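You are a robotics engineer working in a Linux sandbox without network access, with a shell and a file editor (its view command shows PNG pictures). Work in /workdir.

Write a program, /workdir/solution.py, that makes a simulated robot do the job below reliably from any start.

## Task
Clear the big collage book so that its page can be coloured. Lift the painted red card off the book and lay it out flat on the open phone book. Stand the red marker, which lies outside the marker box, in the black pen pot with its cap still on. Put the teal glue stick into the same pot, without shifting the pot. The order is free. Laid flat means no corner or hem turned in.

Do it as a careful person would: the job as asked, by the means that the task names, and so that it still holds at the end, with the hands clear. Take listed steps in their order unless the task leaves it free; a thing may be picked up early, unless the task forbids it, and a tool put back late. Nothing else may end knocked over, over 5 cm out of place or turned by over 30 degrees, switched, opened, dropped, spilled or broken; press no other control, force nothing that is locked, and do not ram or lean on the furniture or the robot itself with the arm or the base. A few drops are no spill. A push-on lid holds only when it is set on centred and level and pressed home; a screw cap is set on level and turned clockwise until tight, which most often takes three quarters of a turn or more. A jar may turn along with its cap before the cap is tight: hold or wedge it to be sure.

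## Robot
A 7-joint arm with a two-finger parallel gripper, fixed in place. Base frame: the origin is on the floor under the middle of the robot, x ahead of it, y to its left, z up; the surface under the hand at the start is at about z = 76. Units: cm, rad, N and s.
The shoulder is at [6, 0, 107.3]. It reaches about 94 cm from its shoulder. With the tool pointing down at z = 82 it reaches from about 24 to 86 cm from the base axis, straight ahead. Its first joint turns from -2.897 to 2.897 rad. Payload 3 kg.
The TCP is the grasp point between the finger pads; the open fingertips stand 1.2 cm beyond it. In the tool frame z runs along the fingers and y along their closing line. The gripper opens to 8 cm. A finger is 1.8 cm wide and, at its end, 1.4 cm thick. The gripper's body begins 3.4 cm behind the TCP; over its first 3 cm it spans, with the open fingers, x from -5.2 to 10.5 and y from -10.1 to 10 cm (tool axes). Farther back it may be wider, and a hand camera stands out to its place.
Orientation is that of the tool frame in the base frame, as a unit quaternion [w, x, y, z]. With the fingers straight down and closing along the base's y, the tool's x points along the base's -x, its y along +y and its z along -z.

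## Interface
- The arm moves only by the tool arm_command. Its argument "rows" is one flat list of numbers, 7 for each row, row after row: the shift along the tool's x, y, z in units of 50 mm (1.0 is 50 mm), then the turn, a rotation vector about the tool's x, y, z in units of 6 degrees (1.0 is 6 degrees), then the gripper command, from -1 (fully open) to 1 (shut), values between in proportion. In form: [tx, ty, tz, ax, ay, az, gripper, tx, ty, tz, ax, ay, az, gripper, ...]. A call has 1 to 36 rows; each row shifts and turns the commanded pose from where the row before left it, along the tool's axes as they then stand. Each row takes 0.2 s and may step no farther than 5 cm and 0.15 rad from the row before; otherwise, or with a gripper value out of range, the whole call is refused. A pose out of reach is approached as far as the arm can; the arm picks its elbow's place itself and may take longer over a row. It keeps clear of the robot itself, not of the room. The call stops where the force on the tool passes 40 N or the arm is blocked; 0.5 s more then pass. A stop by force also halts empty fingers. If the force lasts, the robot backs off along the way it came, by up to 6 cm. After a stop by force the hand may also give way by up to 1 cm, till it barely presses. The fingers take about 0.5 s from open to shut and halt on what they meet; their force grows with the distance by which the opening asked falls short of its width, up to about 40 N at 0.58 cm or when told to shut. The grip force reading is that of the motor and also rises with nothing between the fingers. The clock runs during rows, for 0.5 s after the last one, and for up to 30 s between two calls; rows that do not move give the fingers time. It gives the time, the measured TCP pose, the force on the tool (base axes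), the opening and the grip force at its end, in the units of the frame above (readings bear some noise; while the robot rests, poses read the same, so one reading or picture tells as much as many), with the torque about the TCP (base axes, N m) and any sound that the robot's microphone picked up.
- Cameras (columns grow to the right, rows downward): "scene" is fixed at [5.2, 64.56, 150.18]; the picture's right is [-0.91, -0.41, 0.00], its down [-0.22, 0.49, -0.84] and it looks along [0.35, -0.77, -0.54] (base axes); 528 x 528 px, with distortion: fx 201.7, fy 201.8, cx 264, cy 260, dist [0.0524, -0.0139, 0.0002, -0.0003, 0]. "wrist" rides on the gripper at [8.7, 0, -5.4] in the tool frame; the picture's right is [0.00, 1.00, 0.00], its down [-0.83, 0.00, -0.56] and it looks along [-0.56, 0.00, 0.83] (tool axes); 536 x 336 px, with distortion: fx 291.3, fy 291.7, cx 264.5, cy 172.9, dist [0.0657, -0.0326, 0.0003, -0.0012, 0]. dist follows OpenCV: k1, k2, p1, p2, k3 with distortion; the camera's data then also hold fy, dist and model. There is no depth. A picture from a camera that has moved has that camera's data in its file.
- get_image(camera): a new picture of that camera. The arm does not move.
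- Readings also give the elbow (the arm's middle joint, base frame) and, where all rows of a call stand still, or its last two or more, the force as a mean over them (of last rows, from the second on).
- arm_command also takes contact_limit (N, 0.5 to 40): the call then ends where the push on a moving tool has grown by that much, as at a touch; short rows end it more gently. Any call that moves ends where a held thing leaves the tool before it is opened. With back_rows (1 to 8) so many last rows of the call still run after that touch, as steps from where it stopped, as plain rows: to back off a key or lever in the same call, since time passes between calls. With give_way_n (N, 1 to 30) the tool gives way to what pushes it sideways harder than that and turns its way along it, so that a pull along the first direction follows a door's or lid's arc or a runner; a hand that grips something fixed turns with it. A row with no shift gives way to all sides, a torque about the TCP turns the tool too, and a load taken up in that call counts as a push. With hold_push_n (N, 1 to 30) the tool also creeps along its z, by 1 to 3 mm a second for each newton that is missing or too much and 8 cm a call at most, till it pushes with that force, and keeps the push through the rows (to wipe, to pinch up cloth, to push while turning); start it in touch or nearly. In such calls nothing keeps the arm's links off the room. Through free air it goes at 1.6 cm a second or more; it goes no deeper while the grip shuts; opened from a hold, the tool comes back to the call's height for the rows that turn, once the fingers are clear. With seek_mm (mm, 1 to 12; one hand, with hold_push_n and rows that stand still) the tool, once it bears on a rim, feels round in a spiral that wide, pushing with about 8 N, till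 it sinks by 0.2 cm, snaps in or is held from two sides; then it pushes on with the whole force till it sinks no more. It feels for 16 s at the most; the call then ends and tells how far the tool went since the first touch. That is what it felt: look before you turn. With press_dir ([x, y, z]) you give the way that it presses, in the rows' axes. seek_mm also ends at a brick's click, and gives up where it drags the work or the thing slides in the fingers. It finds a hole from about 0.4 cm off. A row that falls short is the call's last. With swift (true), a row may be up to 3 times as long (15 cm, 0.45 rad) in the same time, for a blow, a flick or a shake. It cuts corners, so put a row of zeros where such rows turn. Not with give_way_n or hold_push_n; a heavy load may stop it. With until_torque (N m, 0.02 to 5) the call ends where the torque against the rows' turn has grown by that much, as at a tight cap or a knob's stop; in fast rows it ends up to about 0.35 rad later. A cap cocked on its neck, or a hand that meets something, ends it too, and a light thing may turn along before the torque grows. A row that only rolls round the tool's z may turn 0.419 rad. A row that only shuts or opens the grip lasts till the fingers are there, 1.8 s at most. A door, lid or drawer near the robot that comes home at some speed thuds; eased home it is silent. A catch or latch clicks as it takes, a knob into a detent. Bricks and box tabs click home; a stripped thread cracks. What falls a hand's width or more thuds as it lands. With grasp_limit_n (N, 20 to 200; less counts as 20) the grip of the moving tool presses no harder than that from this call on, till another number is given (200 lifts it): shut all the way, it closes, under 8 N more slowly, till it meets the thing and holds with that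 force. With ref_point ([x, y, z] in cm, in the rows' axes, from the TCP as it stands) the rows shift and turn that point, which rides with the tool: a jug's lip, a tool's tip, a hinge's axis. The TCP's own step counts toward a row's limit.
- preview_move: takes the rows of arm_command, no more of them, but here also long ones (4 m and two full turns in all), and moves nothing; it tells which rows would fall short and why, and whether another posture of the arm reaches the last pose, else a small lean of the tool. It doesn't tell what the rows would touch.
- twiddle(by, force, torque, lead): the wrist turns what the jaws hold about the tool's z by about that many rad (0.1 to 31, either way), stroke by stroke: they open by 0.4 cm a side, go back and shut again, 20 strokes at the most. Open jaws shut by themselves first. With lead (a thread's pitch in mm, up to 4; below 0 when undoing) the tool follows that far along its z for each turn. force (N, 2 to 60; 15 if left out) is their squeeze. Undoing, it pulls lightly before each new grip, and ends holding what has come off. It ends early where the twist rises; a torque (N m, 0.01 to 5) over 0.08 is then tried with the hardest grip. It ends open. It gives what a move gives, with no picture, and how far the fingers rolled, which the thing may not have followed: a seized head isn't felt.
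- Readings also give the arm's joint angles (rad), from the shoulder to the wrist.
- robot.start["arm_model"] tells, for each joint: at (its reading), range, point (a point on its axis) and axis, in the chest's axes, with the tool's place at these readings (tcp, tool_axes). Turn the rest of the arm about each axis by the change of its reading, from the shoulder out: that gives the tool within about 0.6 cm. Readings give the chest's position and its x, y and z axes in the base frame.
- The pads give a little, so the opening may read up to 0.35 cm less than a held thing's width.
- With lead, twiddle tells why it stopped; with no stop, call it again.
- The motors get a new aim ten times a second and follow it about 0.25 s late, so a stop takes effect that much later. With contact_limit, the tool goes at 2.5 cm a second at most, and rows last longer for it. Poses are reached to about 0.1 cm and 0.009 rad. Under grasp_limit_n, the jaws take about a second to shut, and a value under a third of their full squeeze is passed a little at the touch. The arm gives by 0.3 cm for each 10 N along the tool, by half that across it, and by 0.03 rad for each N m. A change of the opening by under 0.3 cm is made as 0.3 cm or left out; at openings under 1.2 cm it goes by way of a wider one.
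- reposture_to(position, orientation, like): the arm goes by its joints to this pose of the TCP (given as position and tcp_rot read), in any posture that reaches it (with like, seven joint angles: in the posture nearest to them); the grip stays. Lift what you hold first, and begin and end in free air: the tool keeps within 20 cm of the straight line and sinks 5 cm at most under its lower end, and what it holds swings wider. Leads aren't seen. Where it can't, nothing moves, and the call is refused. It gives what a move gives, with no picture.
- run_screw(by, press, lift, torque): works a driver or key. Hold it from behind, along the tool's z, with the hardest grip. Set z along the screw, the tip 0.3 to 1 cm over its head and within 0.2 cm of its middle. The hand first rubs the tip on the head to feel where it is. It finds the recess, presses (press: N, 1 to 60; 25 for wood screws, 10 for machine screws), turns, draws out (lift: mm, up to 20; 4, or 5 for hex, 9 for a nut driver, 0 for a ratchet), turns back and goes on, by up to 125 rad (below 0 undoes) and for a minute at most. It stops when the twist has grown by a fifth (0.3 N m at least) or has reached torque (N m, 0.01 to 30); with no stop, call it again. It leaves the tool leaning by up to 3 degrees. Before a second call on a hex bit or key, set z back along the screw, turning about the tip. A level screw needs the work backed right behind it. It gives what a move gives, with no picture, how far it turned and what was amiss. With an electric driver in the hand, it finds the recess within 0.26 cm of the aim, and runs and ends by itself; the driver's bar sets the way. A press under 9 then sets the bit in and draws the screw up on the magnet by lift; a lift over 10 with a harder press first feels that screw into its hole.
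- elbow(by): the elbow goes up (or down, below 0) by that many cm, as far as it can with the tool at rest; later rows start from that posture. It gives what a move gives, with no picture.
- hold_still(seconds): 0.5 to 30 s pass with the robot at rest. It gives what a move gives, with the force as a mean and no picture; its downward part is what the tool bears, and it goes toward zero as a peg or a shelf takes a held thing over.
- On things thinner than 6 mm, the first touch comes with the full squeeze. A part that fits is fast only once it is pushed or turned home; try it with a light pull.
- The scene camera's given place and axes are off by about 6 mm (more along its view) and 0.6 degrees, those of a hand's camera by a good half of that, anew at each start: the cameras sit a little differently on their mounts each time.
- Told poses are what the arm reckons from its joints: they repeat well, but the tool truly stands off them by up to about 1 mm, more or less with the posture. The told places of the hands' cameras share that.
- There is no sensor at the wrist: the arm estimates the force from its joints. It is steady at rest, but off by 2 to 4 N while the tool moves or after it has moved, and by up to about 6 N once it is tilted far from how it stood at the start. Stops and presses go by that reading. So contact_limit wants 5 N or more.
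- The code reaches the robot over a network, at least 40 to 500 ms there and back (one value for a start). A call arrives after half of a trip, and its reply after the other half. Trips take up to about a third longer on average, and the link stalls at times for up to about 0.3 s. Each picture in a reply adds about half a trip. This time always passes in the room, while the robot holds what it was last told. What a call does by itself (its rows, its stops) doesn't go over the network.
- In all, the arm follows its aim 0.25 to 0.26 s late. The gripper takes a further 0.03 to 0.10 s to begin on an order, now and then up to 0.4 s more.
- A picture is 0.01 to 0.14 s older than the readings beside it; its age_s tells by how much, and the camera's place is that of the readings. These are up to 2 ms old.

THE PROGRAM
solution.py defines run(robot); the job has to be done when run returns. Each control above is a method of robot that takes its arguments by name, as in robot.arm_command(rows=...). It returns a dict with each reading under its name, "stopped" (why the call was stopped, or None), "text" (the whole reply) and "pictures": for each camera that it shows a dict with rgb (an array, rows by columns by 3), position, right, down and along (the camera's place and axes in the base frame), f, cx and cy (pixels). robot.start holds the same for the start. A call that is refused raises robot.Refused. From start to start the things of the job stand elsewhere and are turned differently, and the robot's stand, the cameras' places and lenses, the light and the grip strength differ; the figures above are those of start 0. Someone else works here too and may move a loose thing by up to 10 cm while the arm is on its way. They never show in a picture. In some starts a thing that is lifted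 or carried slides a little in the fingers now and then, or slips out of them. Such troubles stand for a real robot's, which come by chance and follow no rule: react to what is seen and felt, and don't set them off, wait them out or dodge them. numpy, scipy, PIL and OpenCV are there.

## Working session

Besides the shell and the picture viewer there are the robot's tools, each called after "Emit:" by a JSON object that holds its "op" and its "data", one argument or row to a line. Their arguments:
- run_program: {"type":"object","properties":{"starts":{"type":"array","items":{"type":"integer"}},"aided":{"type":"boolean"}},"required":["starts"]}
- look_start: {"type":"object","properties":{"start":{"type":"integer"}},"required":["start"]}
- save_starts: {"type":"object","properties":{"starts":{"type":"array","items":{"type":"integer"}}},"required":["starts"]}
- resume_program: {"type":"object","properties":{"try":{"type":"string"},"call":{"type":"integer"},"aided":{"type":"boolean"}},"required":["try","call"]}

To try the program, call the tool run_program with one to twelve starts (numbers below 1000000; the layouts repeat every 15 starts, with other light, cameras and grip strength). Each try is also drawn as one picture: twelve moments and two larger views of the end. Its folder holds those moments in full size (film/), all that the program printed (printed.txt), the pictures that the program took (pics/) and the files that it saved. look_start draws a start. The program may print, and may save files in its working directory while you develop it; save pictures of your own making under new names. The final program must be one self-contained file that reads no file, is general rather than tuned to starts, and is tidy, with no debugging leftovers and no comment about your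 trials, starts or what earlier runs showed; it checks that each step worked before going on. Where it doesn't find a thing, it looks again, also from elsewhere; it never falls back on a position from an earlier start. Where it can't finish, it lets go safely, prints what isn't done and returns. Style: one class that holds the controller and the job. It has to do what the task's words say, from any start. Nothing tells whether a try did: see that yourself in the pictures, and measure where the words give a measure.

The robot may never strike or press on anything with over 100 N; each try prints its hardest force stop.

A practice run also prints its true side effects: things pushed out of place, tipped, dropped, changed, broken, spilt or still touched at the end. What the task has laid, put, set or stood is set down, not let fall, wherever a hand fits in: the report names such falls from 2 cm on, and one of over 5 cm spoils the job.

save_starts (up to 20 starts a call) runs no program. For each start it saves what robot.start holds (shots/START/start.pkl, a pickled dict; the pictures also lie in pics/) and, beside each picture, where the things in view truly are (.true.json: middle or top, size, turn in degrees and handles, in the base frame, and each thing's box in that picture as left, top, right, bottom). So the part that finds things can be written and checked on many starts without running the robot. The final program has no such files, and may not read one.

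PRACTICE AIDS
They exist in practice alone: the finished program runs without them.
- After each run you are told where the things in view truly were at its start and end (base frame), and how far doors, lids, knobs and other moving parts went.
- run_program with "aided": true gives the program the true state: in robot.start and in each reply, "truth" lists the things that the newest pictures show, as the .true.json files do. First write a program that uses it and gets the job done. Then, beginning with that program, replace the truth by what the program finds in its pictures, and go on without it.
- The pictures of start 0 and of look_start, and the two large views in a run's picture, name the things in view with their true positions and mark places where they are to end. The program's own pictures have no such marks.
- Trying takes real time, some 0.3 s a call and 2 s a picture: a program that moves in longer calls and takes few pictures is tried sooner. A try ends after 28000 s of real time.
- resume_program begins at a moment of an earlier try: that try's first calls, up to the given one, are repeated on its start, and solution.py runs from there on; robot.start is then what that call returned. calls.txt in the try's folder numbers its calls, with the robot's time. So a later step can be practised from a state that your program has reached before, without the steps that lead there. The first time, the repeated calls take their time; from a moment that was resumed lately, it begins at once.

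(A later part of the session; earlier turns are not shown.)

```bash
cd /workdir && sed -n 420,800p solution.py
```

```text
            view = self.top_view(picture, {patch[0] for patch in patches}, centre, heading,
                                 np.add(margin, steps), scale)
            sums = {name: cv2.integral(np.nan_to_num(tint, nan=unseen)) for name, tint in view.items()}
            total = 0.0
            for (name, *_, weight), (u0, u1, v0, v1) in zip(patches, cells):
                a, b, c, d = (sums[name][margin[0] + u:, margin[1] + v:][:2 * steps + 1, :2 * steps + 1]
                              for u in (u0, u1) for v in (v0, v1))
                share = (a - b - c + d) / ((u1 - u0) * (v1 - v0))
                total = total + np.log(np.float32(0.05 + 0.95 * share)) * (weight / weights)
            u, v = np.array(np.unravel_index(total.argmax(), total.shape)) - steps - 0.5
            if np.exp(total.max()) > best[0]:
                place = centre + (toward(heading) * u + toward(heading + 90) * v) * scale
                best = float(np.exp(total.max())), place, float(heading)
        return best

    def match_pot(self, picture, centre, reach, scale):
        """The pot shows as a dark disc and a thin rim, both less blue than what lies round them."""
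        steps, margin = int(reach / scale), int(5 / scale) + 1
        floor, rim = (self.top_view(picture, ("blue", "dark"), centre + UP * lift, 0,
                                    (steps + margin,) * 2, scale)
                      for lift in (0, POT_HEIGHT - POT_FLOOR - 0.15))

        def ring(view, name, radius, way):
            u, v = margin + np.round(toward(way)[:2] * radius / scale).astype(int)
            return view[name][u:u + 2 * steps + 1, v:v + 2 * steps + 1]

        total, ways = 0.0, np.arange(0, 360, 7.5)
        for way in ways:
            edge = ring(floor, "blue", 4.5, way) - ring(floor, "blue", 3.4, way)
            beside = np.minimum(ring(rim, "blue", 3.3, way), ring(rim, "blue", 4.3, way))
            ridge = beside - ring(rim, "blue", 3.8, way)
            total += np.nan_to_num(np.tanh(edge / 0.1) * ring(floor, "dark", 3.2, way))
            total += np.nan_to_num(np.tanh(np.maximum(ridge, 0) / 0.1) * ring(rim, "dark", 3.8, way))
        total = cv2.GaussianBlur(total, (0, 0), 0.1 / scale)
        u, v = np.array(np.unravel_index(total.argmax(), total.shape)) - steps
        return float(total.max()) / (2 * len(ways)), centre + np.array([u, v, 0]) * scale, 0.0

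    def spot(self, name, picture, centre, reach):
        """The best place for a thing within reach of a centre: (fit, place, heading)."""
        if name == "pot":
            return self.match_pot(picture, self.match_pot(picture, centre, reach, 0.2)[1], 1.0, 0.05)
        patches = LOOKS[name]["patches"]
        scale, step = (0.3, 6) if name in STICKS else (0.4, 4)
        _, place, heading = self.match(picture, patches, centre, reach, scale, np.arange(0, 360, step))
        return self.refine(name, picture, place, heading)

    def refine(self, name, picture, place, heading, unseen=0.3):
        for reach, scale, turns in ((1.2, 0.1, np.arange(-6, 7, 1.5)), (0.3, 0.05, np.arange(-1, 1.1, 0.5))):
            fit, place, heading = self.match(picture, LOOKS[name]["patches"], place, reach, scale,
                                             heading + turns, unseen)
        return fit, place, heading

    def level(self, name, place):
        """The place at the height that the thing's patches would have there."""
        ground = DESK if name in (*BOOKS, "pot") else self.ground(place)
        return np.array([*place[:2], ground + LOOKS[name]["height"]])

    def survey(self, distance, bearing):
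        """Looks over a part of the desk and notes where things seem to be."""
        middle = toward(bearing) * distance + UP * DESK
        picture = self.look(middle, 48)
        for name, looks in LOOKS.items():
            fit, place, heading = self.spot(name, picture, middle + UP * looks["height"], 45)
            if fit > max(looks["hint"], self.glimpses.get(name, [0])[0]):
                self.glimpses[name] = fit, place, heading

    def inspect(self, name, place, heading):
        """Looks closely where a thing is thought to be; notes and tells whether it is there."""
        looks = LOOKS[name]
        for again in range(3):
            # The picture's long side goes along the thing's.
            way = {"card": heading + 90, "collage book": heading, "phone book": heading}.get(name)
            if way is not None:
                way = heading_of(place) + wrapped(2 * (way - heading_of(place))) / 2
            target = self.level(name, place)
            self.picture = self.look(target, looks["distance"], way, 10.0 * (self.opening == 0))
            fit, place, heading = self.spot(name, self.picture, target, 14)
            centred = np.linalg.norm(self.level(name, place) - target) < 3
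            if centred and fit > looks["least"]:
                self.places[name] = self.level(name, place), heading
                return True
            if fit < looks["hint"] or centred and again:
                break
        self.places.pop(name, None)
        return False

    def find(self, name):
        """The place and heading of a thing, looked at afresh and sought if need be."""
        if name in self.places and self.inspect(name, *self.places[name]):
            return self.places[name]
        for view in [None, *SURVEY]:
            if view:
                self.survey(*view)
            if name in self.glimpses and self.inspect(name, *self.glimpses.pop(name)[1:]):
                return self.places[name]
        raise RuntimeError(f"the {name} is nowhere to be seen")

    def confirm(self, name):
        """A last look from where the hand is; tells whether the thing is still in its place."""
        looks, picture, (known, known_heading) = LOOKS[name], self.snap(), self.places[name]
        fit, place, heading = self.refine(name, picture, known, known_heading, unseen=0.85)
        unmoved = self.match(picture, looks["patches"], known, 0.5, 0.1, [known_heading], 0.85)[0]
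        seen = fit > looks["least"] - 0.05
        shifted = fit > unmoved + 0.02 and np.linalg.norm(place - known) > 1.35
        # A doubt is dropped once the thing has been found in the same place again.
        if (shifted or not seen) and np.linalg.norm(known - self.doubted) > 0.5:
            self.doubted = known
            return False
        if seen and name in STICKS:
            # This view runs along the stick, so it counts only by half in that direction.
            self.places[name] = place - toward(heading) * (toward(heading) @ (place - known)) / 2, heading
        return True

    def calibrate_depth(self):
        """Finds how far the camera sits off along its view, by how large the phone book shows."""
        place, heading = self.find("phone book")
        errors = np.outer(np.linspace(-2.4, 2.4, 25), [0, 0, 1])
        fits = [self.refine("phone book", self.displaced(self.picture, error), place, heading)[0]
                for error in errors]
        self.camera_error += errors[np.argmax(fits)]

    def calibrate_across(self):
        """Finds how far the camera sits off across its view, by seeing the pot from two sides."""
        pot, _ = self.find("pot")
        first = self.picture
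        second = self.look(pot, LOOKS["pot"]["distance"], heading_of(pot) + 90)
        fit, again, _ = self.spot("pot", second, pot, 3)
        frames = [np.array([picture["right"][:2], picture["down"][:2]]).T for picture in (first, second)]
        error = np.linalg.lstsq(frames[0] - frames[1], (again - pot)[:2], rcond=0.3)[0]
        if fit > LOOKS["pot"]["least"] and np.linalg.norm(error) < 0.9:
            self.camera_error[:2] += error
            self.places["pot"] = pot + [*frames[0] @ error, 0], 0.0

    # ---------------------------------------------------------------- the card

    def card_edge(self, heading):
        """The card's edge that faces against a heading: its middle, the way in, the card's depth."""
        centre, card_heading = self.places["card"]
        quarters = round(wrapped(heading - card_heading) / 90)
        inward, depth = card_heading + 90 * quarters, CARD_SIZE[quarters % 2]
        return centre - toward(inward) * depth / 2, inward, depth

    def push_card(self, heading, distance, sideways=0.0):
        """Slides the card along a heading with both fingertips behind its edge, never on it."""
        edge, inward, _ = self.card_edge(heading)
        start = edge - toward(inward) * 1.7 - toward(inward + 90) * sideways / 4.5
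        start[2] = self.ground(start)
        outward = inward + 180 * round(wrapped(heading_of(start) - inward) / 180)
        for lean in range(0, 30, 4):
            rotation = tool(outward, lean)
            corner = rotation @ [0.9, 0, TIP]
            place = start - toward(outward) * 0.9 - corner
            posture = self.safe_posture(place, rotation, 0.25)
            if posture is not None:
                break
        self.set_jaws(OPEN)
        if posture is None or not self.travel(place + UP * 8, rotation, posture):
            raise RuntimeError("the card's edge is out of reach")
        if not self.confirm("card"):
            return
        self.move(place + UP * 0.6)
        if not self.touch_down(place[2] - 0.8):
            raise RuntimeError("the fingers found no page beside the card")
        pressing = dict(step=0.25, hold_push_n=3, press_dir=(rotation.T @ -UP).tolist())
        self.move(self.position + toward(inward) * 0.8, rotation, **pressing)
        start, strokes = self.position, int(distance / 3) + 1
        for share in np.arange(1, strokes + 1) / strokes:
            goal = start + (toward(heading) * distance + toward(heading + 90) * sideways) * share
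            rotation = tool(outward + wrapped(heading - inward) * share, lean)
            if not self.move([*goal[:2], self.position[2]], rotation, **pressing):
                break
        centre, card_heading = self.places["card"]
        self.places["card"] = centre + (self.position - start) * [1, 1, 0], card_heading
        self.shift(UP * 3 - toward(heading) * 0.4, step=1.0)
        self.rise()

    def overhang(self):
        """How far the middle of the card's near edge stands out over the collage book's."""
        edge, _, _ = self.card_edge(self.places["collage book"][1])
        return -self.local("collage book", edge)[0]

    @staticmethod
    def scoop_pose(contact, heading, roll, opening, flipped):
        """The pose in which the lower finger's pad, pointing along a heading, is at a place."""
        rotation = tool(heading - 90, 0, -roll)
        place = contact + rotation[:, 1] * opening / 2 - rotation[:, 2] * (TIP - 0.8)
        return place, rotation @ HALF_TURN if flipped else rotation, opening

    def plan_scoop(self):
        """A way to get a finger under the card's overhanging edge that keeps clear of the rest."""
        edge, inward, depth = self.card_edge(self.places["collage book"][1])
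        limit = CARD_SIZE.sum() / 2 - depth / 2 - 3
        choices = [(aside, skew, flipped) for aside in np.arange(-limit, limit + 0.1, 0.5)
                   for skew in (0, -7, 7, -14, 14) for flipped in (False, True)]
        for aside, skew, flipped in sorted(choices, key=lambda c: abs(c[0]) + 0.35 * abs(c[1])):
            contact = np.array([*(edge + toward(inward + 90) * aside)[:2], PAGE - 0.08])
            heading = inward + skew
            under = [self.scoop_pose(contact + toward(heading) * on, heading, 50.5, OPEN, flipped)
                     for on in (-1.3, 0.4)]
            hinge = contact + toward(heading) * 0.4 + toward(inward) * depth
            raised = [self.scoop_pose(hinge + (UP * np.sin(np.radians(tilt)) - toward(inward)
                                               * np.cos(np.radians(tilt))) * depth,
                                      heading, 50.5 + 1.5 * tilt, OPEN, flipped) for tilt in range(1, 11)]
            if all(self.room(place + self.body @ rotation.T, ("pot", *STICKS)) > 1.2
                   for place, rotation, _ in (*under, raised[-1])):
                posture = self.safe_posture(*under[0][:2])
                if posture is not None:
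                    return under, raised, posture, (aside, skew, flipped, heading, depth)
        raise RuntimeError("there is no room to get under the card")

    def holds_card(self):
        return 0.04 < self.width < 0.6

    def lift_card(self):
        """Takes the card by its overhanging edge; returns how it is held, or None."""
        under, raised, posture, hold = self.plan_scoop()
        place, rotation, _ = under[0]
        self.set_jaws(OPEN)
        if not self.travel(place + UP * 12, rotation, posture):
            raise RuntimeError("the card's edge is out of reach")
        if not self.confirm("card"):
            return None
        if not (self.move(place + UP * 1.5, contact_limit=8) and self.move(place, step=0.3)
                and self.follow(under[1:], step=0.3) and self.follow(raised)):
            self.shift(-toward(hold[3]) * 1.5, step=0.5)
            return None
        self.set_jaws(0)
        if self.holds_card():
            self.move([*self.aim[0][:2], DESK + 19], step=0.8)
        return hold if self.holds_card() else None

    def page_middle(self):
        """The middle of the phone book's open page, and the heading from its spine across it."""
        centre, heading = self.places["phone book"]
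        return np.array([*(centre + toward(heading) * SPINE_WIDTH / 2)[:2], PHONE_PAGE]), heading

    def lay_card(self, aside, skew, flipped, heading, depth):
        """Sets the card's far edge on the phone book, then lowers the near edge on one finger."""
        middle, across = self.page_middle()
        inward = across if depth == CARD_SIZE.min() else across + 90
        hinge = middle + toward(inward) * (depth / 2 - 0.5) + toward(inward + 90) * aside

        def near_edge(tilt):
            tilt = np.radians(tilt)
            return hinge + UP * 0.1 + (UP * np.sin(tilt) - toward(inward) * np.cos(tilt)) * depth

        start = self.aim[0] + self.aim[1][:, 2] * (TIP - 0.8)
        way = np.array([*near_edge(41)[:2], start[2]]) - start
        swing = wrapped(inward + skew - heading)
        carry = [self.scoop_pose(start + way * share, heading + swing * share, 65.5 - 5.5 * share, 0, flipped)
                 for share in np.linspace(0, 1, 25)[1:]]
        heading = inward + skew
        if not (self.follow(carry) and self.holds_card()):
            return
        self.follow([self.scoop_pose(near_edge(41) + UP * 0.3, heading, 60, 0, flipped)], step=0.6)
        self.set_jaws(OPEN, rows=8)
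        self.follow([self.scoop_pose(near_edge(tilt), heading, 40 + (tilt - 9.5) * 1.38, OPEN, flipped)
                     for tilt in np.linspace(24, 9.5, 12)])
        self.shift(-toward(heading) * 2.5, step=0.3)

    def card_is_laid(self):
        """Whether the card lies flat on the phone book's page, with all of its corners."""
        if "phone book" not in self.places:
            return False
        centre, heading = self.find("card")
        middle, across = self.page_middle()
        corners = centre + np.array([toward(heading) * u + toward(heading + 90) * v
                                     for u in (-CARD_SIZE[0] / 2, CARD_SIZE[0] / 2)
                                     for v in (-CARD_SIZE[1] / 2, CARD_SIZE[1] / 2)])
        return (np.abs(((corners - middle) @ turn("z", across))[:, :2]) < PHONE_PAGE_SIZE / 2 + 0.5).all()

    def find_phone_book(self):
        """Finds the phone book, whose spine is on the side of the collage book."""
        centre, heading = self.find("phone book")
        if toward(heading) @ (centre - self.places["collage book"][0]) < 0:
            self.places["phone book"] = centre, heading + 180

    def move_card(self):
        if "collage book" not in self.places:
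            self.find("collage book")
        if self.ground(self.find("card")[0]) < PAGE:
            raise RuntimeError("it lies where no finger gets under it")
        for _ in range(3):
            short = OVERHANG - self.overhang()
            if short < 0.7:
                break
            self.push_card(self.places["collage book"][1] + 180, short, short * 0.5)
            self.find("card")
        else:
            raise RuntimeError("the card does not slide")
        self.find_phone_book()
        self.find("pot")
        hold = self.lift_card()
        if hold:
            self.lay_card(*hold)
            self.places["card"] = self.page_middle()[0], self.places["card"][1] + 90

    # ---------------------------------------------------------------- the glue stick and the marker

    @staticmethod
    def on_tips(point, heading, lean):
        """The pose with the fingertips level with a point, and the fingers leaning toward a heading."""
        tips = TIP * np.cos(np.radians(lean)) + 0.9 * np.sin(np.radians(abs(lean)))
        return point + UP * tips, tool(heading + 180, -lean)

    def grasp_pose(self, name, along, down, lean, skew):
        """The fingers on a lying stick, leaning toward the end that is to go down."""
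        centre, heading = self.places[name]
        grip = centre + toward(heading) * along
        grip[2] = max(self.ground(centre), self.ground(grip))
        return self.on_tips(grip, heading + 90 - 90 * down + skew, lean)

    def fitting_grasps(self, name, grasps):
        """Those of the grasps that have not failed and have room, each with its cost and opening."""
        radius, half = STICKS[name]["radius"], STICKS[name]["half"]
        centre, heading = self.places[name]
        others = set(self.places) - {name}
        for cost, along, down, lean, skew in grasps:
            place, rotation = self.grasp_pose(name, along, down, lean, skew)
            if any(np.linalg.norm(place - old) < 1.0 and np.linalg.norm(rotation - old_rotation) < 0.5
                   for old, old_rotation in self.failed_grasps):
                continue
            # Fingers that come at a skew turn the stick as they shut.
            turned = np.outer(np.linspace(-half, half, 12) - along, toward(heading + skew))
            if skew and self.room(centre + toward(heading) * along + turned, others) < radius - 0.1:
                continue
            to_books = self.body_room(place, rotation, others - {"pot"})
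            to_pot = self.room(place + self.body @ rotation.T, ["pot"])
            if to_books < 0.15 or to_pot < 0.4:
                continue
            cost += 30 * (max(0.5 - to_books, 0) + max(0.9 - to_pot, 0))
            for play in np.array([2.2, 1.3]) + abs(skew) / 11:
                fingers = place + self.fingers(2 * radius + play + 0.3) @ rotation.T
                propped = max((self.ground(fingers) - fingers[:, 2]).max() - 0.2, 0)
                if propped < 1.0 and self.room(fingers, set(self.places) - set(BOOKS)) > 0.3:
                    yield cost + 60 * propped - 4 * play, 2 * radius + play, (along, down, lean, skew)

    def plan_grasp(self, name):
        """A grasp that leads into the pot, the more lean the better, or else any grasp; or None."""
        stick = STICKS[name]
        proper = [(shunned - lean, along, down, lean, 0) for along, down, shunned in stick["grips"]
                  for lean in range(stick["lean"], -1, -2)]
        makeshift = [(abs(skew) + 3 * along * down + abs(lean - 20) / 2, along, down, lean, skew)
                     for along in np.linspace(-0.7, 0.7, 5) * stick["half"] for down in (1, -1)
                     for lean in (-22, 0, 15, 30, 42) for skew in (0, -20, 20, -40, 40)]
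        for grasps in (proper, makeshift):
            for _, opening, grasp in sorted(self.fitting_grasps(name, grasps)):
                place, rotation = self.grasp_pose(name, *grasp)
                posture = self.safe_posture(place, rotation, 0.12)
                if posture is not None and self.posture(place + UP * 16, rotation)[1] > 0.05:
                    return grasp, opening, posture
        return None

    def ways_out(self, name):
        """Pushes on a stick's ends, the best first: (the end, the heading from it, the stroke)."""
        radius, half = STICKS[name]["radius"], STICKS[name]["half"]
        centre, heading = self.places[name]
        others = set(self.places) - {name}
        pushes = []
        for inward, veer, length in itertools.product((heading, heading + 180), range(-24, 25, 12), (8, 4)):
            end = np.array([*(centre - toward(inward) * half)[:2], self.ground(centre)])
            stroke = toward(inward + veer) * length
            axis = np.linspace(end, end + toward(inward) * 2 * half, 12) + UP * radius
            rooms = [self.room(axis + stroke * share, others) for share in np.linspace(0, 1, 7)]
            if min(rooms) > min(rooms[0], radius) - 0.2:
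                goal = centre + stroke
                gain = min(rooms[-1], 4) + min(self.room(axis + stroke, ["pot"]), 11) / 2 - abs(veer) / 25
                outlying = max(np.hypot(*goal[:2]) - 80, 0) + max(NEAREST - goal[0], 0)
                pushes.append((outlying - gain, end, inward, stroke))
        return [push[1:] for push in sorted(pushes, key=lambda push: push[0])]

    def plan_nudge(self, name):
        """The shut fingers' path for the best push that has room, their rotation, and a posture."""
        others = set(self.places) - {name}
        hands = sorted(itertools.product(range(-180, 180, 30), (0, 20, -22, 40), (0, -0.9, 0.9)),
                       key=lambda hand: 40 * bool(hand[0] % 90) + np.abs(hand) @ [0.11, 0.25, 20])
        for end, inward, stroke in self.ways_out(name):
            for swing, lean, aside in hands:
                touch, rotation = self.on_tips(end + toward(inward + 90) * aside, inward + swing, lean)
                fingers = self.fingers(0) @ rotation.T
                low = fingers[:, 2] + touch[2] < end[2] + 2 * STICKS[name]["radius"]
```

```bash
cd /workdir && cmp solution.py runs/049_start177/solution.py && echo "solution.py is the file that was run"; grep -nE "open\(|imwrite|imread|pickle|truth|print\(|np\.(load|save)|import " solution.py; grep -c "^class " solution.py; python -m py_compile solution.py && echo compiles; for d in runs/048_start16[89]; do echo $d $(wc -c < $d/printed.txt) $(wc -l < $d/calls.txt); done
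```

```text
solution.py is the file that was run
5:import itertools
7:import cv2
8:import numpy as np
9:from scipy.spatial.transform import Rotation
1127:                print(f"Not done: {failure}; {trouble}.")
1
compiles
runs/048_start168 0 143
runs/048_start169 0 137
```

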